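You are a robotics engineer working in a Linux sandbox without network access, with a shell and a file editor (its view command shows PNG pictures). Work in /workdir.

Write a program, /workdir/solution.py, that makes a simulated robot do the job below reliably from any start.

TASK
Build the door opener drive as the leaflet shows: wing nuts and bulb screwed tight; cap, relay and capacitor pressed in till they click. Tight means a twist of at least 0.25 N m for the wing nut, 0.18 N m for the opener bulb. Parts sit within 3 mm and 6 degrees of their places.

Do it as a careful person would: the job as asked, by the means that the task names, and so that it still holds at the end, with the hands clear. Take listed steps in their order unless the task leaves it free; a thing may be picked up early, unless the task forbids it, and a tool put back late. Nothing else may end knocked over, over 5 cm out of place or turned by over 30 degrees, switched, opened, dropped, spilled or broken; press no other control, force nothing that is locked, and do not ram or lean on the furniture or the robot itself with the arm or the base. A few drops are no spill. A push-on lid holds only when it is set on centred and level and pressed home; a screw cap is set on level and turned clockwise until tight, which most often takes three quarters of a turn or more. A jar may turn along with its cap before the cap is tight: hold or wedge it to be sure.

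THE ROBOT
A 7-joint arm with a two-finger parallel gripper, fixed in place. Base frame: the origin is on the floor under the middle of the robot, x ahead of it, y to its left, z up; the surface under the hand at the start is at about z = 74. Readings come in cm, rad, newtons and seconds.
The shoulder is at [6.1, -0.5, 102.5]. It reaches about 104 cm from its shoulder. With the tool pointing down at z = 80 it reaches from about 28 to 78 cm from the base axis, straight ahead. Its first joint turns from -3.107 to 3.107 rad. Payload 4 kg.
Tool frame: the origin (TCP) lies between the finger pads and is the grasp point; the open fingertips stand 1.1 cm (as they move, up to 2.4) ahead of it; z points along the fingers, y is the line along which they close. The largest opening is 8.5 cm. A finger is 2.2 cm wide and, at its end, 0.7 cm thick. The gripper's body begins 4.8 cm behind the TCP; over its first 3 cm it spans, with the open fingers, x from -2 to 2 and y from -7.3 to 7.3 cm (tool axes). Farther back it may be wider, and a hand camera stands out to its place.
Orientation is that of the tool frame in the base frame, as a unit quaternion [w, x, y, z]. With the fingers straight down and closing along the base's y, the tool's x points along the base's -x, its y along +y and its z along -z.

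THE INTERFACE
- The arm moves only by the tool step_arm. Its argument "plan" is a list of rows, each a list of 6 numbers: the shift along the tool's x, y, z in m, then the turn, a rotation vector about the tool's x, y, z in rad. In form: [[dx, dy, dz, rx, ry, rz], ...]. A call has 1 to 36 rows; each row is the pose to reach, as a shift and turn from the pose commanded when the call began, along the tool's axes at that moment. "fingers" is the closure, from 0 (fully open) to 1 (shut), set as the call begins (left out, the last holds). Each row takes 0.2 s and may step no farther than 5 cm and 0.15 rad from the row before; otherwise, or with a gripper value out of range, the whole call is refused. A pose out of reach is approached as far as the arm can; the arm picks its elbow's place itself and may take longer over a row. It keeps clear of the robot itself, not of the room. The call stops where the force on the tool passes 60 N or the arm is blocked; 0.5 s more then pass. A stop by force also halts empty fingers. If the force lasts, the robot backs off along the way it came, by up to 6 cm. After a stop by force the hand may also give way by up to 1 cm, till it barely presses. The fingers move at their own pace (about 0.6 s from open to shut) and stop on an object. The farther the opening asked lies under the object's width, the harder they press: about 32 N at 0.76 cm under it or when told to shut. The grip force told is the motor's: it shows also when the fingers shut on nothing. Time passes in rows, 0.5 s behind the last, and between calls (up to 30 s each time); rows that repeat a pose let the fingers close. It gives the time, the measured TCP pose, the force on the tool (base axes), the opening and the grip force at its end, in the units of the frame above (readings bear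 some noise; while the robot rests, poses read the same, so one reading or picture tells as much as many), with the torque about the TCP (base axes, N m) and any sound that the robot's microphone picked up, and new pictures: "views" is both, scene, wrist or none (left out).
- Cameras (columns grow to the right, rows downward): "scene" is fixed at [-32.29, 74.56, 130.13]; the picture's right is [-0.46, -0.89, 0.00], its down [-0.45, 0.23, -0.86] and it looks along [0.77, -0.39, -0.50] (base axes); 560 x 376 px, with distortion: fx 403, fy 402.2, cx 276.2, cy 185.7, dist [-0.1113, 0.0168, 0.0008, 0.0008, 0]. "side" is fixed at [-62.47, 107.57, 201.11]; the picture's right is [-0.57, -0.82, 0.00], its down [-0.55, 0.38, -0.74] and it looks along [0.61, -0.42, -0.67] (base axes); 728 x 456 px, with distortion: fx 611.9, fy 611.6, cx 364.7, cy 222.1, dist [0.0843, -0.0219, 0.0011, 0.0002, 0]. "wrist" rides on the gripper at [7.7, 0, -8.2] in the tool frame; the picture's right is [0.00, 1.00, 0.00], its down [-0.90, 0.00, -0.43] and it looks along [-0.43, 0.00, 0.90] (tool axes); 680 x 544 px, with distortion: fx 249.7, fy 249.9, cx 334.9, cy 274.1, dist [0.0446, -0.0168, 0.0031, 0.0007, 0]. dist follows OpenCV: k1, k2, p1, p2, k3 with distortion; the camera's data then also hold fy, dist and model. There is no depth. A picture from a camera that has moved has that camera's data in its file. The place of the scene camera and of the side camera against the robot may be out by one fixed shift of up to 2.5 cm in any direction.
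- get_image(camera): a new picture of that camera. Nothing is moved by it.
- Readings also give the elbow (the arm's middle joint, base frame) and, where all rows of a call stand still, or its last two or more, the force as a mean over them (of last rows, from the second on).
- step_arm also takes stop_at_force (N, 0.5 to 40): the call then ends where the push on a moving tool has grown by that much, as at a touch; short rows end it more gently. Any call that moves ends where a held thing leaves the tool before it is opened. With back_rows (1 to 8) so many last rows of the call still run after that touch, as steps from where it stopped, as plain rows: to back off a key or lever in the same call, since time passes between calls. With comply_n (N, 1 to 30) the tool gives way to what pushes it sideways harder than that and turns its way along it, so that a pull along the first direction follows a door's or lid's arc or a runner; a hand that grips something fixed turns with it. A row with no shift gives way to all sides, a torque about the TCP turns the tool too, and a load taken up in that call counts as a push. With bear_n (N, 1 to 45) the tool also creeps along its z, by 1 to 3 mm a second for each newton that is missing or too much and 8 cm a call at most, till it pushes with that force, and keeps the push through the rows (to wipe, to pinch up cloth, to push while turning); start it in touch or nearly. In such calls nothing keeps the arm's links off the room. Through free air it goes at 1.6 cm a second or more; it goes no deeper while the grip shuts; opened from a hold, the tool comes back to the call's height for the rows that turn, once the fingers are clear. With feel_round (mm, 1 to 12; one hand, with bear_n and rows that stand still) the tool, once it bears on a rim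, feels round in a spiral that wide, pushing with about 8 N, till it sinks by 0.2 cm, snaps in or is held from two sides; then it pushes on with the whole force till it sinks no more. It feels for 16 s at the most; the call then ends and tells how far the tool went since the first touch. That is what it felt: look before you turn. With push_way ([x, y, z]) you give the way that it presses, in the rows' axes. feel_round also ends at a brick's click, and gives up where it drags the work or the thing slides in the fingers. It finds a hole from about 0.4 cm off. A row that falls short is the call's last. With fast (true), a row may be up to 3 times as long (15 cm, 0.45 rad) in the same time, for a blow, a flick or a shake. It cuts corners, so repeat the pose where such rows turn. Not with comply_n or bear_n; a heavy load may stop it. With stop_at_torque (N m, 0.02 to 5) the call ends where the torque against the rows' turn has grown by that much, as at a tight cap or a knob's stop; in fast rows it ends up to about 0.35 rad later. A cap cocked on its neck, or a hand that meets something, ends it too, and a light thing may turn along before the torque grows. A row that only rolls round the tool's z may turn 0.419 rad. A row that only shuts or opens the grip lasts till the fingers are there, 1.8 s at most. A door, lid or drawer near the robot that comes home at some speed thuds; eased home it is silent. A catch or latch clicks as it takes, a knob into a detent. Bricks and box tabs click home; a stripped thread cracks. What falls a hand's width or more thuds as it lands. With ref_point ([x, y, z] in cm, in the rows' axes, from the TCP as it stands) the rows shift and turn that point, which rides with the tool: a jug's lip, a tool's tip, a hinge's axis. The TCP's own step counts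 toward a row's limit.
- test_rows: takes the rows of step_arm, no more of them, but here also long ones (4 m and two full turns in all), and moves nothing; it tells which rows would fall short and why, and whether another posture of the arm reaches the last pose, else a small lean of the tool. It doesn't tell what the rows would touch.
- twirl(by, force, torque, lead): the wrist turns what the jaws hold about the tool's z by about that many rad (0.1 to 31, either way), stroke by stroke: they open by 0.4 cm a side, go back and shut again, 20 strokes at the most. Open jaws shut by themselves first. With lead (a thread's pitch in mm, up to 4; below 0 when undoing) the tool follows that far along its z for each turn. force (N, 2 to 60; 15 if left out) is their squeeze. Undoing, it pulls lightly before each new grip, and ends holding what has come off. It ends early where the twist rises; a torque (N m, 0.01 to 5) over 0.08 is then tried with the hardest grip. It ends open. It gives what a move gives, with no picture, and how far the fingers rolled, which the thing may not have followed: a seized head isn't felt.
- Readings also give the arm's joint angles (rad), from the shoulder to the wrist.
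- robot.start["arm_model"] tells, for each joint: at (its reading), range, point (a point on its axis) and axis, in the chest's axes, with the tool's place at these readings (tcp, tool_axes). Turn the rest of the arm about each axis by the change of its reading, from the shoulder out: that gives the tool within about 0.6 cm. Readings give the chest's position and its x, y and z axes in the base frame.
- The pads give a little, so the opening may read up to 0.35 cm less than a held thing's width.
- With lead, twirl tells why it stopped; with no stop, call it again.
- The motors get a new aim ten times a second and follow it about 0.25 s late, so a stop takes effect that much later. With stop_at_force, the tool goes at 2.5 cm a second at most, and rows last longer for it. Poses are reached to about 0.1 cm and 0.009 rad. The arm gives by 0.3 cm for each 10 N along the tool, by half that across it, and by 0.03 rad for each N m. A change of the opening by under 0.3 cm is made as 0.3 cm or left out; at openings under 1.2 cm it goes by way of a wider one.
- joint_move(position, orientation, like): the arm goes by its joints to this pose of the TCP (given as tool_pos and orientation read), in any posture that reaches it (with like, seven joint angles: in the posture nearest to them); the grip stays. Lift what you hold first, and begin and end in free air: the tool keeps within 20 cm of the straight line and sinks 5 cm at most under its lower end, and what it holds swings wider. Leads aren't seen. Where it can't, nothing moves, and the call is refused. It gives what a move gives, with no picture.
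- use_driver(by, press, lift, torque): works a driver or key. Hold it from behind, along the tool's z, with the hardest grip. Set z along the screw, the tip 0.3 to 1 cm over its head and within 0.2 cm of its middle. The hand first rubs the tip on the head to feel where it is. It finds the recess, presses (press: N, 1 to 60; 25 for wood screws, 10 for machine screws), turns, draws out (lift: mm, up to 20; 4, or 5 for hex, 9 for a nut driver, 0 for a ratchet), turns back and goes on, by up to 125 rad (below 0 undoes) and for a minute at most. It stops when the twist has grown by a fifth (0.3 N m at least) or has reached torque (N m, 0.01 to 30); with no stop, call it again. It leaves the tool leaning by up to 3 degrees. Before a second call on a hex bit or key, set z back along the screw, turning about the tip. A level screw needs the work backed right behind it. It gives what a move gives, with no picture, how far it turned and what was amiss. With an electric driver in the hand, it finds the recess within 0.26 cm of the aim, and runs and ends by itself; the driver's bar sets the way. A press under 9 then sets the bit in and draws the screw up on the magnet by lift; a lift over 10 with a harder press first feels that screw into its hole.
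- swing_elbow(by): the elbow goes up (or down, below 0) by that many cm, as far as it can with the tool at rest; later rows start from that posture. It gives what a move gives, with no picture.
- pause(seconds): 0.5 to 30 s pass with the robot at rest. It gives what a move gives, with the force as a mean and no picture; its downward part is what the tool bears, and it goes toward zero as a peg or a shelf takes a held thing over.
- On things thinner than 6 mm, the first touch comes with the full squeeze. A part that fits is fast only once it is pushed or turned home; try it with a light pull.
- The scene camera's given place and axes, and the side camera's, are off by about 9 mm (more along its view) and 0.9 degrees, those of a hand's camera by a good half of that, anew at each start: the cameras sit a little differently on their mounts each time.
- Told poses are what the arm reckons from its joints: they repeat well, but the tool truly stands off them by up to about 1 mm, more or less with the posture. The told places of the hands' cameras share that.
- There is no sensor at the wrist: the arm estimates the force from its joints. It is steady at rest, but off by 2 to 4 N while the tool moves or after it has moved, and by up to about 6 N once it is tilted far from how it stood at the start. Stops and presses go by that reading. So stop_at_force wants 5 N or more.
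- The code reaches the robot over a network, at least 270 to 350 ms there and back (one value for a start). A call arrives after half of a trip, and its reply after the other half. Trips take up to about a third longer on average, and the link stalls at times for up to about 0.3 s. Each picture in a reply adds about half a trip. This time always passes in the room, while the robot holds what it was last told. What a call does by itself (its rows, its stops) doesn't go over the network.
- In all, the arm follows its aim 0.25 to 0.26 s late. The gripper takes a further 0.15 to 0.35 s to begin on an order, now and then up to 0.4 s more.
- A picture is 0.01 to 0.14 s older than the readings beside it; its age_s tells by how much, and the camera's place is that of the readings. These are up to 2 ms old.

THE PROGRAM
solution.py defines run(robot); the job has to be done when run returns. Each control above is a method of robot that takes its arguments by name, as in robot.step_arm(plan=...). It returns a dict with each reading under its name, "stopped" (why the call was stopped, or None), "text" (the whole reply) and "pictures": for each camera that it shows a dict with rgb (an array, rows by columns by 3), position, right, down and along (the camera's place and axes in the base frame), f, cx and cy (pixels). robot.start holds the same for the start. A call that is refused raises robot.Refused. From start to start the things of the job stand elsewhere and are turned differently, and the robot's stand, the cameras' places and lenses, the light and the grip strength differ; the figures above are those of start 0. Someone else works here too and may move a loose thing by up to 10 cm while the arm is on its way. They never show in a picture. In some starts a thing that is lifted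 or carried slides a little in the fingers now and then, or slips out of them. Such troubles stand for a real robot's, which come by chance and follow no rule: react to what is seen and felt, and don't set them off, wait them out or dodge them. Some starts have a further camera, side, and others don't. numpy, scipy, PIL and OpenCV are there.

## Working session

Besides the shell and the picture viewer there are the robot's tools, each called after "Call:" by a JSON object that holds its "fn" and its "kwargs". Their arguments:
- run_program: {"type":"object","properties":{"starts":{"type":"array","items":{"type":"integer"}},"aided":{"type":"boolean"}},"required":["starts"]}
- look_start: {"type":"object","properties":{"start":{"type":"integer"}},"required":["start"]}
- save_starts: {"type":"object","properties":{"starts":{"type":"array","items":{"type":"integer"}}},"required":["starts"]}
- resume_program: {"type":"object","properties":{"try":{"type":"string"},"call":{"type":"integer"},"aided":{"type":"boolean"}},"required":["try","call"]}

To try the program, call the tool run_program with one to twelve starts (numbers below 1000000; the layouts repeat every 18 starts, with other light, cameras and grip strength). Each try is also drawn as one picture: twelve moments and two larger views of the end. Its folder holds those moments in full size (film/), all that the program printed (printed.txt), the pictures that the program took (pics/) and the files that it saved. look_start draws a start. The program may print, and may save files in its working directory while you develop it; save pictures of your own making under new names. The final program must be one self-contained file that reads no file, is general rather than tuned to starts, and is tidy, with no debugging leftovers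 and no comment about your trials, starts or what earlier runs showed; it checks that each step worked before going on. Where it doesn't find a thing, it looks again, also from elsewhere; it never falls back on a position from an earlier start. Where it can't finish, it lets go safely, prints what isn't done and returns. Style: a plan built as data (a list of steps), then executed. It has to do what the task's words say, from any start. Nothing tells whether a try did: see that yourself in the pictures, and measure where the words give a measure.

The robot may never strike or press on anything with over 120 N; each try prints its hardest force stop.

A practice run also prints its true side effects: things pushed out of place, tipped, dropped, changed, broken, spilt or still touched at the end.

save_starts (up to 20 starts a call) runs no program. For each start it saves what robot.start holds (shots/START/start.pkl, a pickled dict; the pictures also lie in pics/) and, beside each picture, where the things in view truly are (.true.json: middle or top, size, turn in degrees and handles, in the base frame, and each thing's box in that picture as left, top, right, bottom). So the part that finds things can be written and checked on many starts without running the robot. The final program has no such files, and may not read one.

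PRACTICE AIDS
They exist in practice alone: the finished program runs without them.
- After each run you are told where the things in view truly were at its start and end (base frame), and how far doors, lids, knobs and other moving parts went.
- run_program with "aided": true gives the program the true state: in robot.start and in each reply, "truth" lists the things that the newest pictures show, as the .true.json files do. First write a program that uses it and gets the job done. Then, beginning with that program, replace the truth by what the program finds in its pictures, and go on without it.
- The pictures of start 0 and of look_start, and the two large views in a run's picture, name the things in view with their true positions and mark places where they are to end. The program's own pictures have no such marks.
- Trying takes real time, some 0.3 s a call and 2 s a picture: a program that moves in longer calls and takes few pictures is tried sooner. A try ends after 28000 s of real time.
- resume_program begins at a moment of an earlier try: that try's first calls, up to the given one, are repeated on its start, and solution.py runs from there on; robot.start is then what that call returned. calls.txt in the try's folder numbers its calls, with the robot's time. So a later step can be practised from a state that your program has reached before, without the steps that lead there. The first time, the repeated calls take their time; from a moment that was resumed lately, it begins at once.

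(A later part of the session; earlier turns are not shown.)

```bash
cd /workdir && cat src/i_bench.py
```

```text
# --------------------------------------------------------------------------- knowing where things are

# Pictures to take, in the chassis's frame: the point looked at, the camera's place, and the
# directions (in degrees) in which the picture's top may lie.
OVERVIEWS = [((x, y), (0.9 * x, y - 2, 36), (-90, 90)) for x, y in ((0, -5), (30, -10), (42, 2), (28, 18), (-28, 16), (-32, -6))]
LEAFLET_VIEWS = [((x, 24), (x, 6, 38), (90,)) for x in (-12, 12)]
CLOSE_VIEWS = [((0, 0), (0, -14, 25), (-90,)), ((0, 0), (-10, -2, 27), (180,)),
               ((0, 0), (0, 3, 27), (90,)), ((0, 0), (10, -2, 27), (0,))]
FURTHER_VIEWS = [((x, y), (0.9 * x, y - 8, 32), (90,)) for x, y in ((36, 30), (54, -4), (0, 14), (-36, 30), (-52, -4))]

# What lies about, the most striking first, so that the plainer things are sought among fewer.
INVENTORY = ["board", "gear", "bulb", "capacitor", "relay", "cap", "bearing", "bearing", "bridge", "jig", "stand",
             "sprocket", "nut", "nut", "spacer"]
STUCK = 0.4  # how far short of its seat a part has to stop to count as stuck
SEAT_MATCH = 0.45  # the least merit with which a lost part is believed to be at its seat
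CHASSIS_MATCH = 0.5  # the least share of the chassis's outline that has to be seen where it is expected


class Bench:
    """What is known about the things on the table, and the moving and looking that it comes from."""

    def __init__(self, arm):
        self.arm = arm
        pictures, hand = arm.reading["pictures"], Thing(hand_outline(arm.opening), arm.tool)
        self.first_views = [View(picture, hand=hand) for picture in pictures.values()]
        self.lens = inv(arm.tool) @ View(pictures["wrist"]).told
        self.mount = np.eye(4)
        self.table = self.chassis = None
        self.loose = []
        self.fitted = {}  # by step, in the chassis's frame
        self.load = None  # in the tool's frame
        self.baseline = []  # close views of the empty chassis, each with the pose that the chassis had
        self.doubted = []  # things that were not there at a closer look

    def built(self, but=None):
        """The chassis and the parts in it."""
        parts = [Thing("floor", np.eye(4)), *(part for step, part in self.fitted.items() if step != but)]
        return [self.chassis, *(part.carried(self.chassis.place) for part in parts)] if self.chassis else []

    def things(self, but=None):
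        return self.built(but) + [thing for thing in self.loose if thing is not but]

    def spare(self, step):
        """The loose parts that a step may use."""
        return [thing for thing in self.loose if thing.kind == step.kind]

    def seat(self, step):
        """The pose to which the hand has to bring a step's part."""
        shafts = [part for part in self.fitted.values() if part.kind == "shaft" and step.kind in KEYED]
        return self.chassis.place @ shift(*step.spot, step.set_down) @ about_z(sum(yaw_of(shaft.place) for shaft in shafts))

    def held(self):
        return [self.load.carried(self.arm.tool)] if self.load else []

    def obstacles(self, but=None, leeway=0.0):
        return Obstacles(self.table, self.things(but), leeway)

    def travel(self, goal, like):
        """Takes the hand, and what it holds, to a pose and to the posture nearest to the given one."""
        arm, obstacles = self.arm, self.obstacles()
        posture = nearest_posture(goal, like)
        near = posture is not None and abs(posture - arm.joints).max() < 0.5
        if not (near and obstacles.clear(between(arm.tool, goal, 12), arm.opening, self.load, 0.5)):
            top, way = route(obstacles, arm.tool, arm.joints, goal, like, arm.opening, self.load)
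            if top is not None:
                arm.line(top)
            for joints in way:
                arm.swing(joints)
        if arm.line(goal):
            raise Setback(f"the arm was stopped: {arm.stopped}")

    def look(self):
        """A view from where the hand is, with its colours taken against the table's."""
        arm = self.arm
        arm.rows([arm.tool], views="wrist")
        view = View(arm.reading["pictures"]["wrist"], self.mount, Thing(hand_outline(arm.opening), arm.tool))
        self.balance(view)
        return view

    def balance(self, view):
        bare = view.colours[::4, ::4][view.cover(self.things() + self.held(), self.table)[::4, ::4] > 0]
        if len(bare):
            view.colours -= np.median(bare, axis=0)

    def look_from(self, tools):
        """A view from the handiest of some poses of the hand, or None if it can be in none of them."""
        arm, obstacles = self.arm, self.obstacles()
        options = [(strain(joints)[0] + 0.15 * abs(joints - arm.joints).sum(), tool, joints) for tool in tools
                   if norm(wrist_of(tool)) < 70.5 and obstacles.slack(tool, arm.opening, self.load) > 2
                   for joints in postures(tool)]
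        if not options:
            return None
        self.travel(*min(options, key=first)[1:])
        return self.look()

    def look_at(self, target, eye, sides=circle(12)):
        """A view of a point from the eye's place, or from as near to it as the arm gets."""
        for at in eye + np.arange(0, 45, 2)[:, None] * unit((SHOULDER - eye) * (1, 1, 0)):
            view = self.look_from(frame(at, target - at, -heading(side)) @ about_x(-0.35) @ inv(self.lens) for side in sides)
            if view:
                return view
        raise Setback("there is no place to look from")

    def tour(self, stations, higher=0.0):
        place = self.chassis.place
        return [self.look_at(moved(place, (*target, 0)), moved(place, eye) + higher * UP, yaw_of(place) + np.radians(sides))
                for target, eye, sides in stations]

    def look_round(self, point, height, aside=8):
        """Views of a point from three sides."""
        toward_robot = np.arctan2(*(SHOULDER - point)[1::-1])
        for side in (0, -1.8, 1.8):
            yield self.look_at(point, point + height * UP + aside * heading(toward_robot + side))

    def table_top(self):
        return level_grid(self.table.place, (-66, 66), (1, 60))

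    def ground_under(self, points):
        """The points brought down onto the table, or onto the chassis's floor where they are over it."""
        points = np.array(points, float)
        points[..., 2] = TABLE_HEIGHT + Thing("floor", self.chassis.place).lift_at(points)
        return points

    def is_aloft(self, thing):
        return thing.bottom > self.ground_under(thing.middle)[2] + 1.2

    def layers(self, views, others, materials=tuple(COLOURS)):
        """For each view its colours, with the chassis's bare floor made to look like the table.

        A fourth channel tells which pixels count: not those of the other things' faces that have the given materials.
        """
        layers, floor = {}, Thing("floor", self.chassis.place)
        for view in views:
            free = view.cover([thing for thing in others if thing.kind != "floor"], self.table, materials)
            layers[view], inside = np.dstack([view.colours, free]), (free > 0) & view.onto(floor)
            if inside.any():
                bare = norm((view.colours - np.median(view.colours[inside], axis=0)) / (0.33, 0.22, 0.08), axis=2) < 1
                layers[view][inside & bare, :3] = COLOURS["table"][:3]
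        return layers

    def changes(self, materials):
        """Layers of the survey's close views, taken anew, in which all that has stayed the same looks like the table."""
        layers, plane = {}, square(8, 8) + 1.5 * UP
        for surveyed, before in self.baseline:
            view = self.look_from([within_reach(self.chassis.place @ inv(surveyed) @ before.hand.place, 70.4)])
            if view:
                self.sight_chassis(view)
                layers[view] = np.dstack([view.colours, view.cover(self.things()[2:], self.table, materials)])
                same = ~view.changed(before, moved(self.chassis.place, plane), moved(surveyed, plane))
                layers[view][same, :3] = COLOURS["table"][:3]
        return layers

    def find_chassis(self, views, height=41):
        """Finds the chassis roughly in the views, then looks at the likeliest places from a height."""
        grid, yaws = level_grid(shift(z=TABLE_HEIGHT + 1), (-30, 100), (-95, 95), 1.0), circle(72)[:36]
        scores = sum(np.maximum(pattern_scores("chassis", [view], (), grid, yaws), 0) for view in views)
        for _ in range(6):
            spot = best_cell(scores, grid, yaws)[:3, 3]
            scores[:, norm(grid - spot, axis=2) < 14] = 0
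            view = self.look_at(spot, spot + height * UP)
            near = level_grid(shift(*spot), (-35, 35), (-35, 35))
            rough = shift(z=-1) @ best_cell(pattern_scores("chassis", [view], (), near, yaws), near, yaws)
            fits = [refine(Thing("chassis", rough @ about_z(turn)), [view], UNSURE, reaches=(9, 6, 4, 3, 2))
                    for turn in (0, pi)]
            merit, chassis = max(((edge_match(fit, [view]), fit) for fit in fits), key=first)
            note("chassis", merit, [edge_match(fit, [view]) for fit in fits])
            if merit > CHASSIS_MATCH:
                self.chassis = Thing("chassis", shift(*chassis.place[:2, 3], TABLE_HEIGHT) @ about_z(yaw_of(chassis.place)))
                return
        raise Setback("the chassis cannot be found")

    def find_furniture(self, kind, views, grid, yaws):
        """The best match for a big thing; further views are taken where it is a poor one."""
        for stations in ([], FURTHER_VIEWS):
            views = views + self.tour(stations)
            rough = best_cell(pattern_scores(kind, views, self.things(), grid, yaws), grid, yaws)
            thing = refine(Thing(kind, rough), views, FLAT, blockers=[self.chassis], reaches=(8, 5, 3, 2))
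            note(kind, edge_match(thing, views, [self.chassis]))
            if edge_match(thing, views, [self.chassis]) > 0.35:
                break
        return thing

    def survey(self, higher):
        """Finds the chassis, calibrates the camera on it, and finds all else, looking from so much higher up."""
        self.table, self.mount = Thing("table", shift(y=-200, z=TABLE_HEIGHT)), np.eye(4)
        self.find_chassis(self.first_views, 41 + higher)
        self.table, self.loose = Thing("table", self.chassis.place @ shift(y=-20)), []
        wide_views, close_views = self.tour(OVERVIEWS + LEAFLET_VIEWS, higher), self.tour(CLOSE_VIEWS, higher)
        views = wide_views + close_views
        self.chassis, self.mount = calibrate(self.chassis, views)
        note("calibrated", [edge_match(self.chassis, [view]) for view in views])
        if min(edge_match(self.chassis, [view]) for view in close_views) < CHASSIS_MATCH:
            raise Setback("the camera cannot be calibrated")
        self.baseline = [(self.chassis.place, view) for view in close_views]
        self.table = self.find_furniture("table", wide_views, level_grid(self.chassis.place, (-100, 100), (-45, 45)),
                                         np.radians(np.arange(-12, 13, 2)))
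        self.loose = [self.find_furniture("leaflet", wide_views, level_grid(self.chassis.place, (-45, 45), (10, 50)),
                                          np.radians(np.arange(-45, 46, 2.5)))]
        missing = self.find(INVENTORY, views)
        if missing:
            self.find(missing, views + self.tour(FURTHER_VIEWS))
        for thing in list(self.loose):
            if thing.kind == "stand":
                self.loose.append(Thing("shaft", thing.place @ shift(z=0.5)))
            elif thing.kind == "bridge" and thing.place[2, 3] > TABLE_HEIGHT + 0.5:
                self.loose.append(Thing("rest", shift(*thing.place[:2, 3], TABLE_HEIGHT) @ about_z(yaw_of(thing.place))))

    def find(self, kinds, views):
        """Searches the views for things of the given kinds on the table; returns the kinds that are not there."""
        layers, missing = self.layers(views, self.things()), []
        for kind in kinds:
            merit, thing = most_credible(search(kind, layers, self.things(), self.ground_under(self.table_top())), ())
            note("find", kind, merit, thing)
            if merit < KINDS[kind].least:
                missing.append(kind)
                continue
            self.loose.append(thing)
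            for view, layer in layers.items():
                layer[..., 3] *= view.cover([thing])
        return missing

    def find_again(self, step, spot):
        """Looks for a step's part that has gone from a spot, in the likeliest places first."""
        places = [self.find_in_chassis, self.find_near]
        if (abs(moved(inv(self.chassis.place), spot)[:2]) > (20, 13)).any():
            places.reverse()
        for look in (self.find_in_stand, self.find_at_seat, *places, self.find_anywhere):
            with suppress(Setback):
                if look(step, spot):
                    return
        raise Setback(f"the {step.kind} cannot be found")

    def find_in_stand(self, step, _):
        """Looks for the shaft upright in its stand."""
        stands = [thing for thing in self.loose if thing.kind == "stand" and step.kind == "shaft"]
        if not stands:
            return None
        shaft = Thing("shaft", stands[0].place @ shift(z=0.5))
        self.loose.append(shaft)
        return self.sight(shaft, next(self.look_round(shaft.middle, 16, 10)))

    def find_at_seat(self, step, spot):
        """Looks for a step's part in its seat, where it then counts as set in, and caught above it."""
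        seat, others = self.seat(step), self.things()
        if norm((spot - seat[:3, 3])[:2]) > 12:
            return None
        layers = self.layers(list(self.look_round(Thing(step.kind, seat).middle, 20, 11)), [])
        guesses = [Thing(step.kind, seat @ shift(z=height - step.set_down) @ about_z(spin))
                   for height in np.arange(step.home, step.entry + 0.3, 0.3)
                   for spin in (KINDS[step.kind].facings(UP) if step.screwed else [0])]
        thing = max(guesses, key=lambda guess: looks_of(guess, layers, others))
        level = refine(thing, layers, SEATED, blockers=others)
        fits = [(looks_of(level, layers, others), level), leaning_fit(thing, layers, others)]
        if 0.25 < fits[1][0] and fits[0][0] < max(fits[1][0], 0.65):
            fits.append(polished([fits[1][1], *free_guesses(step.kind, thing.middle, layers, others)], layers, others))
        merit, thing = most_credible(fits, self.doubted)
        note("find", "at seat", merit, thing, [*layers][-1], [float(merit) for merit, _ in fits], (inv(seat) @ thing.place)[:3, 3])
        if merit < SEAT_MATCH:
            return None
        if thing is level and thing.place[2, 3] < seat[2, 3] + STUCK:
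            self.record(step, thing, (inv(self.chassis.place) @ thing.place)[2, 3] if step.screwed else step.home)
        else:
            self.loose.append(replace(as_before(thing, level), inspected=True))
        return thing

    def find_in_chassis(self, step, _):
        """Looks for a step's part among what has changed in and round the chassis."""
        layers, others = self.changes(KINDS[step.kind].look_alikes), self.things()
        level = level_grid(self.chassis.place, (-21, 21), (-14, 14))
        if step.kind == "shaft":
            return self.follow_up(search_shaft(layers, others, self.ground_under(level)), layers)
        fits = search(step.kind, layers, others, self.ground_under(level))
        return self.follow_up(fits + search_aloft(step.kind, layers, others, level), layers)

    def find_near(self, step, spot):
        """Looks for a step's part on the table round a spot."""
        ground = self.ground_under(spot)
        views, grid = list(self.look_round(ground, 30)), level_grid(shift(*ground), (-18, 18), (-18, 18))
        return self.follow_up(search(step.kind, self.layers(views, self.things()), self.things(), self.ground_under(grid)))

    def find_anywhere(self, step, _):
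        """Looks for a step's part all over the table."""
        views, grid = [], self.ground_under(self.table_top())
        for stations in (OVERVIEWS + CLOSE_VIEWS, FURTHER_VIEWS):
            views += self.tour(stations)
            with suppress(Setback):
                return self.follow_up(search(step.kind, self.layers(views, self.things()), self.things(), grid))
        return None

    def follow_up(self, fits, changes=None):
        """Inspects the most credible of some fits; returns the thing, or raises a setback if it is none."""
        merit, thing = most_credible(fits, self.doubted)
        note("find", "in chassis" if changes else "on table", merit, thing, [float(merit) for merit, _ in fits])
        if not thing or merit < 0.7 * KINDS[thing.kind].least:
            raise Setback("nothing like the part is there")
        self.loose.append(as_before(thing, Thing(thing.kind, np.eye(4))))
        return self.inspect(self.loose[-1], changes)

    def revise(self, thing, merit, seen, strictness=1.0):
        """Puts what has been seen in the place of a loose thing; raises a setback if the match is too poor."""
        self.loose.remove(thing)
        if merit < strictness * KINDS[thing.kind].least:
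            self.doubt(thing)
            raise Setback(f"the {thing.kind} is not where it was thought to be")
        self.loose.append(as_before(seen, thing))
        return self.loose[-1]

    def inspect(self, thing, changes=None):
        """Looks closely at a loose thing from three sides to tell how it lies; returns it as it is.

        Layers of changes, where there are such, tell more by their colours than the new views do.
        """
        others, ground = self.things(thing), self.ground_under(thing.middle)
        traits, views = KINDS[thing.kind], list(self.look_round(thing.middle, 15 + thing.shape.radius, 9))
        layers = dict.fromkeys(views) | changes if changes else self.layers(views, others, traits.look_alikes)
        fits = [polished([thing, *free_guesses(thing.kind, thing.middle, layers, others)], layers, others)]
        if not changes and not self.is_aloft(thing):
            layers = self.layers(views, others)
        fits += [settle(lying_at(thing.kind, ground, [up]), layers, others, 1.6) for up in traits.rests]
        fits.append(settle([thing], layers, others, 1.2))
        merit, seen = most_credible(fits, self.doubted)
        note("inspect", thing.kind, merit, seen, views[-1], [float(merit) for merit, _ in fits])
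        return self.revise(thing, merit, replace(seen, inspected=True), 0.85)

    def sight(self, thing, view):
        """Corrects a loose thing's place and turn from a close view; returns it as it is now."""
        others, traits = self.things(thing), KINDS[thing.kind]
        if thing.kind == "shaft" and tilt_of(thing.place) < 0.3:
            seen = thing
            for stand in (other for other in others if other.kind == "stand" and distance(other.place, thing.place) < 2):
                found = refine(stand, [view], FLAT, blockers=[thing], reaches=(9, 6, 4, 2))
                seen = thing.carried(found.place @ inv(stand.place))
            seen = shaft_as_seen(seen, view, others)
            merit = edge_match(seen, [view], others) + 0.15  # its sides mirror what is round it
        else:
            layers = self.layers([view], [] if self.is_aloft(thing) else others)
            merit, seen = settle([thing], layers, others, 1.2)
            if traits.spread == FLAT:
                guesses = [thing.turned(turn) for turn in traits.facings(thing.place[2, :3])]
                merit, seen = max((merit + 0.02, seen), settle(guesses, layers, others, 1.6), key=first)
            if thing.kind in KEYED and tilt_of(seen.place) < 0.1:
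                seen = refine(best_spin(seen, [view], others), [view], FLAT, blockers=others, reaches=(2, 1.5))
            elif thing.views and (thing.inspected or traits.spread != FLAT or tilt_of(thing.place) > 1):
                # One view tells little about a lean, so earlier ones count too unless this one speaks against them.
                unmoved = refine(thing, [view, *thing.views], traits.spread, blockers=others)
                unmoved = refine(unmoved, [view], SLID, blockers=others, reaches=(2, 1.5))
                match = edge_match(unmoved, [view], others)
                if match > 0.9 * edge_match(seen, [view], others):
                    merit, seen = max(merit, 0.6 * match), unmoved
        note("sight", thing.kind, merit, seen, view)
        return self.revise(thing, merit, seen, 0.6 if thing.inspected and norm(seen.middle - thing.middle) < 0.4 else 1)

    def sight_chassis(self, view):
        """Corrects the chassis's pose from a view; finds it anew and raises a setback if it has gone."""
        blockers = self.built()[2:] + self.held()
        chassis = refine(self.chassis, [view], FLAT, blockers=blockers)
        merit = edge_match(chassis, [view], blockers)
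        note("chassis", merit, (inv(self.chassis.place) @ chassis.place)[:2, 3], np.degrees(yaw_of(inv(self.chassis.place) @ chassis.place)))
        if merit < 0.3:
            spot = self.chassis.place[:3, 3]
            self.find_chassis([self.look_at(spot, spot + 41 * UP)])
            raise Setback("the chassis has been moved")
        self.chassis = chassis

    def sight_load(self, view):
        """Corrects the pose of the thing in the fingers from a view; returns whether it is seen there."""
        tool = self.arm.tool
        pads = tool @ shift(z=fingertip(self.arm.opening) - 0.5)
        seen = in_hand_as_seen(self.held()[0], view, pads)
        note("load", edge_match(seen, [view]), seen, view, inv(pads) @ seen.place @ inv(self.held()[0].place) @ pads)
        if not is_there(seen, view, 0.5):
            return False
        self.load = seen.carried(inv(tool))
        return True

    def record(self, step, part, height):
        """Takes a step's part to be in its seat at some height, and checks that by sight."""
        self.fitted[step] = Thing(step.kind, spun_like(shift(*step.spot, height), inv(self.chassis.place) @ part.place))
        self.sight_fitted(step)

    def doubt(self, thing):
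        self.doubted.append(replace(thing, views=()))

    def unfit(self, step):
        """Takes a step's part to be lost, though it was thought to be in its seat."""
        self.doubt(self.fitted.pop(step).carried(self.chassis.place))

    def take_as_upside_down(self, step):
        """Counts a part in its seat among the loose ones again, as standing on its head."""
        thing = self.fitted.pop(step).carried(self.chassis.place)
        self.loose.append(replace(thing.turned(pi, thing.place[:3, 0]), inspected=True))

    def sight_fitted(self, step):
        """Measures a part in its seat, from more sides if need be; raises a setback if it is not there."""
        point = self.fitted[step].carried(self.chassis.place).middle
        for view in itertools.chain([self.look()], self.look_round(point, 22)):
            self.sight_chassis(view)
            for earlier, part in self.fitted.items():
                if part.kind == "shaft" and step.spot == BOSS and step.kind != "cap":
                    shaft = shaft_as_seen(part.carried(self.chassis.place), view, self.built(earlier))
                    self.fitted[earlier] = shaft.carried(inv(self.chassis.place))
                    note("shaft", shaft)
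            thing, others = self.fitted[step].carried(self.chassis.place), self.built(step)
            if step.kind == "nut":
                thing = best_spin(thing, [view], others)
            if step.kind != "shaft":
                thing = refine(thing, [view], SEATED, blockers=others, reaches=(2, 1.5, 1.5))
            note("fitted", step, edge_match(thing, [view], others), thing, view, (inv(self.chassis.place) @ thing.place)[:3, 3] - (*step.spot, step.home))
            if is_there(thing, view, 0.68, others):
                self.fitted[step] = thing.carried(inv(self.chassis.place))
                return
        self.unfit(step)
        raise Setback(f"the {step.kind} is not seen in its seat")
```

```bash
cd /workdir && cat src/k_plan.py src/l_builder.py
```

```text
# ----------------------------------------------------------------------------------------- the plan

@dataclass(frozen=True)
class Press:
    """The part is pushed in till it clicks."""
    held: float  # the push, in N, while it is still in the fingers


@dataclass(frozen=True)
class Screw:
    """The part is turned clockwise till it is tight."""
    pitch: float
    opening: float  # of the jaws while they go back for the next stroke
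    least_turns: float  # if it is tight sooner, it has jammed
    most_turns: float


@dataclass(frozen=True)
class Step:
    """A part and its place in the chassis's frame. Heights are those of the part's lower end."""
    name: str
    kind: str
    spot: tuple
    entry: float  # where it first meets what takes it
    set_down: float  # where the hand has to bring it
    home: float  # where it ends up
    lean: float = 16  # how far, in degrees, the hand may lean as it sets the part in
    fastening: Press | Screw | None = None

    @property
    def screwed(self):
        return isinstance(self.fastening, Screw)

    @property
    def folds(self):
        """In how many ways of facing the part goes in; 0 for any."""
        return 0 if self.screwed else KINDS[self.kind].folds


NUT_THREAD, BULB_THREAD = Screw(0.125, 4.8, 2, 7.5), Screw(0.36, 6.2, 1.5, 6)

PLAN = [
    Step("lower bearing", "bearing", BOSS, 1.95, 0.75, 0.75),
    Step("shaft", "shaft", BOSS, 2.8, 0.4, 0.4, 80),
    Step("gear", "gear", BOSS, 12.3, 3.7, 2.85),
    Step("spacer", "spacer", BOSS, 12.3, 6.05, 6.05),
    Step("bridge", "bridge", BOSS, 12.3, 7.8, 7.8, 40),
    Step("left wing nut", "nut", STUDS[0], 9.3, 9.05, 8.55, 0, NUT_THREAD),
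    Step("right wing nut", "nut", STUDS[1], 9.3, 9.05, 8.55, 0, NUT_THREAD),
    Step("upper bearing", "bearing", BOSS, 12.3, 7.33, 7.33),
    Step("sprocket", "sprocket", BOSS, 12.3, 9.45, 9.45),
    Step("cap", "cap", BOSS, 12.3, 11.2, 11.2, 8, Press(18)),
    Step("board", "board", GUIDES, 4.1, 0.42, 0.42),
    Step("bulb", "bulb", LAMP_SOCKET, 3.3, 2.3, 1.2, 46, BULB_THREAD),
    Step("capacitor", "capacitor", CAPACITOR_CLIP, 2.4, 0.5, 0.4, 46, Press(8)),
    Step("relay", "relay", RELAY_SOCKET, 1.6, 1.0, 1.0, 8, Press(22)),
]


# ---------------------------------------------------------------------------------------- building

TOUCH = 8  # N; a rise in force that tells of contact
SNAG = 12  # N; a rise in force that tells that a part does not come out of the chassis
TIGHT_TWIST = 0.62  # N m; well over what is asked, since the joints' friction is felt too
PRYING_TWIST = 0.3  # enough where the part is seen to pry the shut jaws apart, which takes more than that
ATTEMPTS = 9


class Builder:
    """Carries out the steps of the plan."""

    def __init__(self, robot):
        self.arm = Arm(robot)
        self.bench = Bench(self.arm)
        self.grip = None  # by which the load is held
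        self.last_seen = None  # where the part in work was last known to be
        self.shunned = []  # grasps that have failed in this step
        self.jams = 0  # how often the part in work has got stuck; every other time it is taken anew
        self.turns = 0.0  # that the part in work has been screwed in by

    # Getting a part into the fingers.

    def seat(self, step, obstacles):
        return Site(step.kind, self.bench.seat(step), obstacles,
                    step.lean + 40 * obstacles.leeway, step.entry - step.set_down + 2.5, step.screwed)

    def plan(self, part, step, fussy, near=None):
        """The next carry for a part. Margins are cut where there is no other way."""
        bench = self.bench
        for leeway in (0.0, 0.15):
            source = Site(part.kind, part.place, bench.obstacles(part, leeway), near=near, shunned=self.shunned)
            seat = self.seat(step, bench.obstacles(part, leeway if fussy else 0.15))
            carry = plan_transfer(part, source, seat, bench.table, fussy) or rough_transfer(part, Site(
                part.kind, part.place, bench.obstacles(leeway=leeway), near=near, shunned=self.shunned, spins=1))
            if carry:
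                return carry
        raise Setback(f"there is no way to grasp the {part.kind}")

    def close_on(self, stance, grip):
        """Goes to a thing from the waiting pose and grips it."""
        arm = self.arm
        arm.line(stance.tool, 0.5, stop_at_force=TOUCH + 2)
        if distance(arm.tool, stance.tool) > 0.35:
            raise Setback("the fingers met something on their way")
        arm.jaws(0)
        note("width", arm.opening, grip.width, distance(arm.tool, stance.tool))
        if not grip.width - grip.play < arm.opening < grip.width + 0.35:
            raise Setback(f"the fingers closed to {arm.opening:.2f} cm instead of {grip.width:.2f} cm")
        self.grip = grip

    def hover(self, stance):
        self.arm.jaws(stance.opening)
        self.shunned.append(stance.tool)
        self.bench.travel(hover_over(stance.tool), stance.joints)
        self.shunned.pop()

    def take(self, part, step, fussy):
        """Picks a part up; returns the carry that the grasp was chosen for."""
        arm, bench = self.arm, self.bench
        self.last_seen = part.middle
        if tilt_of(part.place) > 0.7 and not part.inspected:
            part = bench.inspect(part)
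        carry = self.plan(part, step, fussy)
        for _ in range(3):
            self.hover(carry.pick)
            part = bench.sight(part, bench.look())
            carry = self.plan(part, step, fussy, arm.joints)
            if abs(carry.pick.joints - arm.joints).max() < 0.7 and distance(hover_over(carry.pick.tool), arm.tool) < 3:
                break
        note("carry", carry)
        self.hover(carry.pick)
        bench.loose.remove(part)
        try:
            self.close_on(carry.pick, carry.grip)
        except Setback:
            self.shunned.append(carry.pick.tool)
            bench.doubt(part)
            raise
        bench.load = Thing(part.kind, inv(arm.tool) @ carry.pick.place)
        guard = {"stop_at_force": SNAG} if bench.ground_under(part.middle)[2] > TABLE_HEIGHT else {}
        if arm.line(within_reach(shift(z=6) @ arm.tool, 72), 1.2, **guard):
            self.shunned.append(carry.pick.tool)
            self.let_go(carry.pick.opening, hover_over(arm.tool))
            raise Setback(f"the {part.kind} is caught on something")
        self.check_hold()
        return carry

    def check_hold(self):
        if self.arm.opening < max(self.grip.width - self.grip.play - 0.25, SHUT):
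            raise Setback(f"the {self.bench.load.kind} has slipped out of the fingers")

    def let_go(self, opening, way_out):
        """Opens the fingers and draws the hand away; returns the thing as it was left."""
        thing, self.bench.load = self.bench.held()[0], None
        self.last_seen = thing.middle
        self.arm.jaws(opening)
        self.arm.line(way_out, 1.2)
        return thing

    def put_down(self, stance):
        """Sets the load down on the table; returns it."""
        self.bench.travel(within_reach(shift(z=4) @ stance.tool, 72), stance.joints)
        self.check_hold()
        self.arm.line(stance.tool, 0.25, stop_at_force=TOUCH)
        thing = self.let_go(stance.opening, hover_over(self.arm.tool))
        self.bench.loose.append(settled(Thing(thing.kind, stance.place)))
        return self.bench.loose[-1]

    def set_aside(self):
        """Puts the load down wherever there is room for it."""
        bench, obstacles = self.bench, self.bench.obstacles()
        thing = bench.held()[0]
        places = list(itertools.chain(*resting_places(thing, bench.table, obstacles)))
        as_held = [thing.turned(yaw).carried(shift(*spot - (*thing.middle[:2], thing.bottom))).place
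                   for spot in free_spots(bench.table, obstacles, 2 * thing.shape.radius, thing.middle) for yaw in circle(8)]
        for (fall, lean), place in [*itertools.product(((LET_FALL, 50), (0.6, 62), (1.5, 75)), places),
                                    *itertools.product([(0.6, 75)], as_held)]:
            stance = Site(bench.load.kind, shift(z=fall) @ place, obstacles, lean).stance(self.grip, inv(bench.load.place))
            if stance:
                return self.put_down(stance)
        raise Setback(f"there is no place to put the {bench.load.kind} down")

    def account_for(self, step):
        """Looks for a part of the step's kind if one has been lost; a second one will do while it cannot be found."""
        bench = self.bench
        if len(bench.spare(step)) < sum(other.kind == step.kind and other not in bench.fitted for other in PLAN):
            with suppress(*[Setback] if bench.spare(step) else []):
                bench.find_again(step, self.last_seen)

    def fetch(self, step):
        """Gets the step's part into the fingers the way that it is fitted, if need be by way of the table."""
        bench = self.bench
        part = min(bench.spare(step), key=lambda thing: (not thing.inspected, norm(thing.middle - SHOULDER)))
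        for carries in range(5):
            carry = self.take(part, step, fussy=not carries)
            if carry.to_seat:
                return
            part = bench.inspect(self.put_down(carry.put) if carry.put else self.set_aside())
        raise Setback(f"the {step.kind} cannot be brought into the right grasp")

    # Setting it in.

    def aim(self, step):
        """Brings the load over its seat and measures both; returns the hand's stance at the seat."""
        bench = self.bench
        for _ in range(3):
            stances = (self.seat(step, bench.obstacles(leeway=leeway)).stance(self.grip, inv(bench.load.place))
                       for leeway in (0.05, 0.25, 0.5))
            stance = next(filter(None, stances), None)
            if not stance:
                self.set_aside()
                raise Setback(f"the {step.kind} cannot be set in as it was held")
            above = shift(z=step.entry - step.set_down + 1.8) @ stance.tool
            bench.travel(above, stance.joints)
            self.check_hold()
            view = bench.look()
            if not bench.sight_load(view):
                self.set_aside()
                raise Setback(f"the {step.kind} is not where it should be in the fingers")
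            bench.sight_chassis(view)
            place = spun_like(bench.seat(step), stance.place, step.folds)
            stance = replace(stance, place=place, tool=place @ inv(bench.load.place))
            if norm((stance.tool - above)[:2, 3]) < 0.5:
                break
        return stance

    def lower(self, tool, height, force=TOUCH):
        """Goes down under a pose till it meets something or is just past a height; returns how far short it is."""
        self.arm.line(shift(z=height - 0.3 - tool[2, 3]) @ tool, 0.2, stop_at_force=force)
        note("lowered", self.arm.tool[2, 3] - height, self.arm.stopped, self.arm.reading["contact_force"], self.arm.clicked)
        return self.arm.tool[2, 3] - height

    def set_in(self, step):
        """Lowers the load into its seat, feeling for the way where it gets stuck; returns the opening to let go with."""
        arm = self.arm
        stance = self.aim(step)
        depth, height = step.entry - step.set_down, stance.tool[2, 3]
        above = shift(z=depth + 0.6) @ stance.tool
        arm.line(above, 0.7)
        arm.clicked, self.turns = False, 0.0
        short = self.lower(above, height)
        for twist in (0, 0.2, -0.2, 0.45) if step.kind in KEYED else (0, 0):
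            if short > STUCK and twist:
                axis = stance.place @ about_z(twist) @ inv(stance.place)
                anew = shift(z=short - depth) @ axis @ above
                arm.line(anew, 0.4)
                short = self.lower(anew, height)
            if short > STUCK:
                arm.rows([arm.tool] * 4, bear_n=10, feel_round=4, push_way=(-arm.tool[2, :3]).tolist())
                note("felt", arm.tool[2, 3] - height, (arm.tool - above)[:2, 3], arm.stopped)
                if norm((arm.tool - above)[:2, 3]) > 0.8:
                    break
                short = self.lower(arm.tool, height)
        if short > STUCK:
            arm.line(shift(z=above[2, 3] + 1.2 - arm.tool[2, 3]) @ arm.tool, 0.7)
            self.jams += 1
            if self.jams % 2 == 0:
                self.bench.inspect(self.set_aside())
            raise Setback(f"the {step.kind} does not go into its seat")
        return stance.opening

    def leave(self, step, opening):
        """Lets go of a part in its seat, rises, and checks it by sight."""
        part = self.let_go(opening, shift(z=HOVER) @ self.arm.tool)
        height = max(step.set_down - self.turns * step.fastening.pitch, step.home) if step.screwed else step.home
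        self.bench.record(step, part, height)

    # Fastening it.

    def stand_over(self, step, grip, grasp):
        """Brings the upright hand over a part in its seat; returns the stance at it."""
        bench = self.bench
        place = bench.chassis.place @ bench.fitted[step].place
        site = Site(step.kind, place, bench.obstacles(step, 0.1), 3, HOVER, grip.sides == 24, self.arm.joints)
        stance = site.stance(grip, grasp)
        if not stance:
            raise Setback(f"there is no room for the hand at the {step.name}")
        self.arm.jaws(stance.opening if grip.width else 0)
        bench.travel(shift(z=4) @ stance.tool, stance.joints)
        return stance

    def press(self, step):
        """Pushes a part in with the shut fingertips till it clicks."""
        top = SHAPES[step.kind].box[0, 1, 2]
        stance = self.stand_over(step, Grip(0, top, 0), shift(z=top + fingertip(0)) @ about_y(pi))
        self.arm.line(shift(z=1.5) @ stance.tool, 1)
        self.lower(stance.tool, stance.tool[2, 3] - 1.0, 32)
        self.arm.line(shift(z=HOVER) @ stance.tool, 1.2)
        self.arm.jaws(4)
        self.bench.sight_fitted(step)
        if not self.arm.clicked:
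            if step.kind in LIKE_ENDED:
                self.bench.take_as_upside_down(step)
            raise Setback(f"the {step.name} has not clicked")

    def regrip(self, step):
        """Grips a part in its seat from straight above."""
        grip = KINDS[step.kind].grips[0]
        stance = self.stand_over(step, grip, shift(z=grip.height - grip.depth + fingertip(grip.width)) @ about_y(pi))
        try:
            self.close_on(stance, grip)
        except Setback:
            self.bench.unfit(step)
            raise
        self.bench.load = Thing(step.kind, inv(self.arm.tool) @ stance.place)

    def twist(self):
        """The torque that the hand feels against turning clockwise."""
        return self.arm.reading["torque"][2]

    def screw(self, step):
        """Turns the part in the fingers clockwise, half a turn at a time, till it is tight."""
        arm, thread, idle, most = self.arm, step.fastening, [], self.turns + step.fastening.most_turns
        while self.turns < most:
            if arm.joints[6] < -1.5:
                arm.jaws(thread.opening)
                arm.roll(-pi)
                arm.jaws(0)
                self.check_hold()
            angle, width = min(pi, arm.joints[6] + 2.85), arm.opening
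            idle.append(self.twist())
            stopped = arm.roll(angle, thread.pitch * angle / 2 / pi, stop_at_torque=0.45)
            self.turns += angle / 2 / pi
            note("stroke", angle, idle[-1], self.twist(), arm.stopped, arm.opening, arm.reading["contact_force"], arm.tool[2, 3], self.turns)
            for _ in range(16 * bool(stopped)):
                arm.roll(0.03)
                note("snug", self.twist() - np.median(idle), arm.opening)
                twist, pried = self.twist() - np.median(idle), arm.opening - width > 0.12
                if twist > (PRYING_TWIST if pried else TIGHT_TWIST):
                    if self.turns < thread.least_turns:
                        raise Setback(f"the {step.name} jams before it is home")
                    return
        raise Setback(f"the {step.name} does not get tight")

    def fit(self, step):
        """Takes the step's part from where it is now to where it is to end up."""
        arm, bench = self.arm, self.bench
        if step not in bench.fitted and not bench.load:
            self.account_for(step)
        if step not in bench.fitted:
            if not bench.load:
                self.fetch(step)
            opening = self.set_in(step)
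            if isinstance(step.fastening, Press) and not arm.clicked:
                self.lower(arm.tool, arm.tool[2, 3] - 0.8, step.fastening.held)
            if not step.screwed or tilt_of(arm.tool) < pi - 0.1:
                self.leave(step, opening)
        if step.screwed:
            if not bench.load:
                self.regrip(step)
            try:
                self.screw(step)
            finally:
                self.leave(step, step.fastening.opening)
        elif step.fastening and not arm.clicked:
            self.press(step)

    def recover(self):
        """Frees the hand after a setback; a part that is still in the fingers stays there."""
        arm, bench = self.arm, self.bench
        if bench.load:
            self.last_seen = bench.held()[0].middle
            with suppress(Setback):
                arm.jaws(0)
                return self.check_hold()
        bench.load = None
        arm.jaws(max(arm.opening + 1.2, 3))
        if bench.obstacles().slack(arm.tool, arm.opening) < 2:
            arm.line(hover_over(arm.tool), 1.2)

    def insist(self, name, action):
        """Calls an action with the number of the attempt till it works out, recovering after each setback."""
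        for attempt in range(ATTEMPTS):
            try:
                return action(attempt)
            except Setback as setback:
                print(f"{name}: {setback}")
                note("setback", attempt)
                with suppress(Setback):
                    self.recover()
        raise Setback(f"the {name} has failed {ATTEMPTS} times")

    def survey(self):
        self.insist("survey", lambda attempt: self.bench.survey(higher=1.5 * (attempt % 3)))

    def carry_out(self, step):
        self.shunned, self.last_seen = [], self.bench.seat(step)[:3, 3]
        self.arm.clicked, self.jams, self.turns = False, 0, 0.0
        self.insist(step.name, lambda _: self.fit(step))

    def withdraw(self):
        """Puts down what the hand may still hold, and takes the hand up clear of everything."""
        arm = self.arm
        with suppress(Setback):
            if self.bench.load:
                self.set_aside()
        with suppress(Setback):
            if self.bench.load:
                arm.line(shift(z=TABLE_HEIGHT - arm.tool[2, 3]) @ arm.tool, 0.4, stop_at_force=TOUCH)
                self.let_go(arm.opening + 1.2, hover_over(arm.tool))
            arm.line(within_reach(shift(z=max(TABLE_HEIGHT + 28 - arm.tool[2, 3], 0)) @ arm.tool), 2)


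def run(robot):
    builder, steps_left = Builder(robot), list(PLAN)
    try:
        builder.survey()
        while steps_left:
            note("step", steps_left[0].name)
            builder.carry_out(steps_left[0])
            print(f"{steps_left.pop(0).name}: done")
    except Setback as setback:
        print(f"Stopped, since {setback}. Not done: {', '.join(step.name for step in steps_left)}.")
    builder.withdraw()
```

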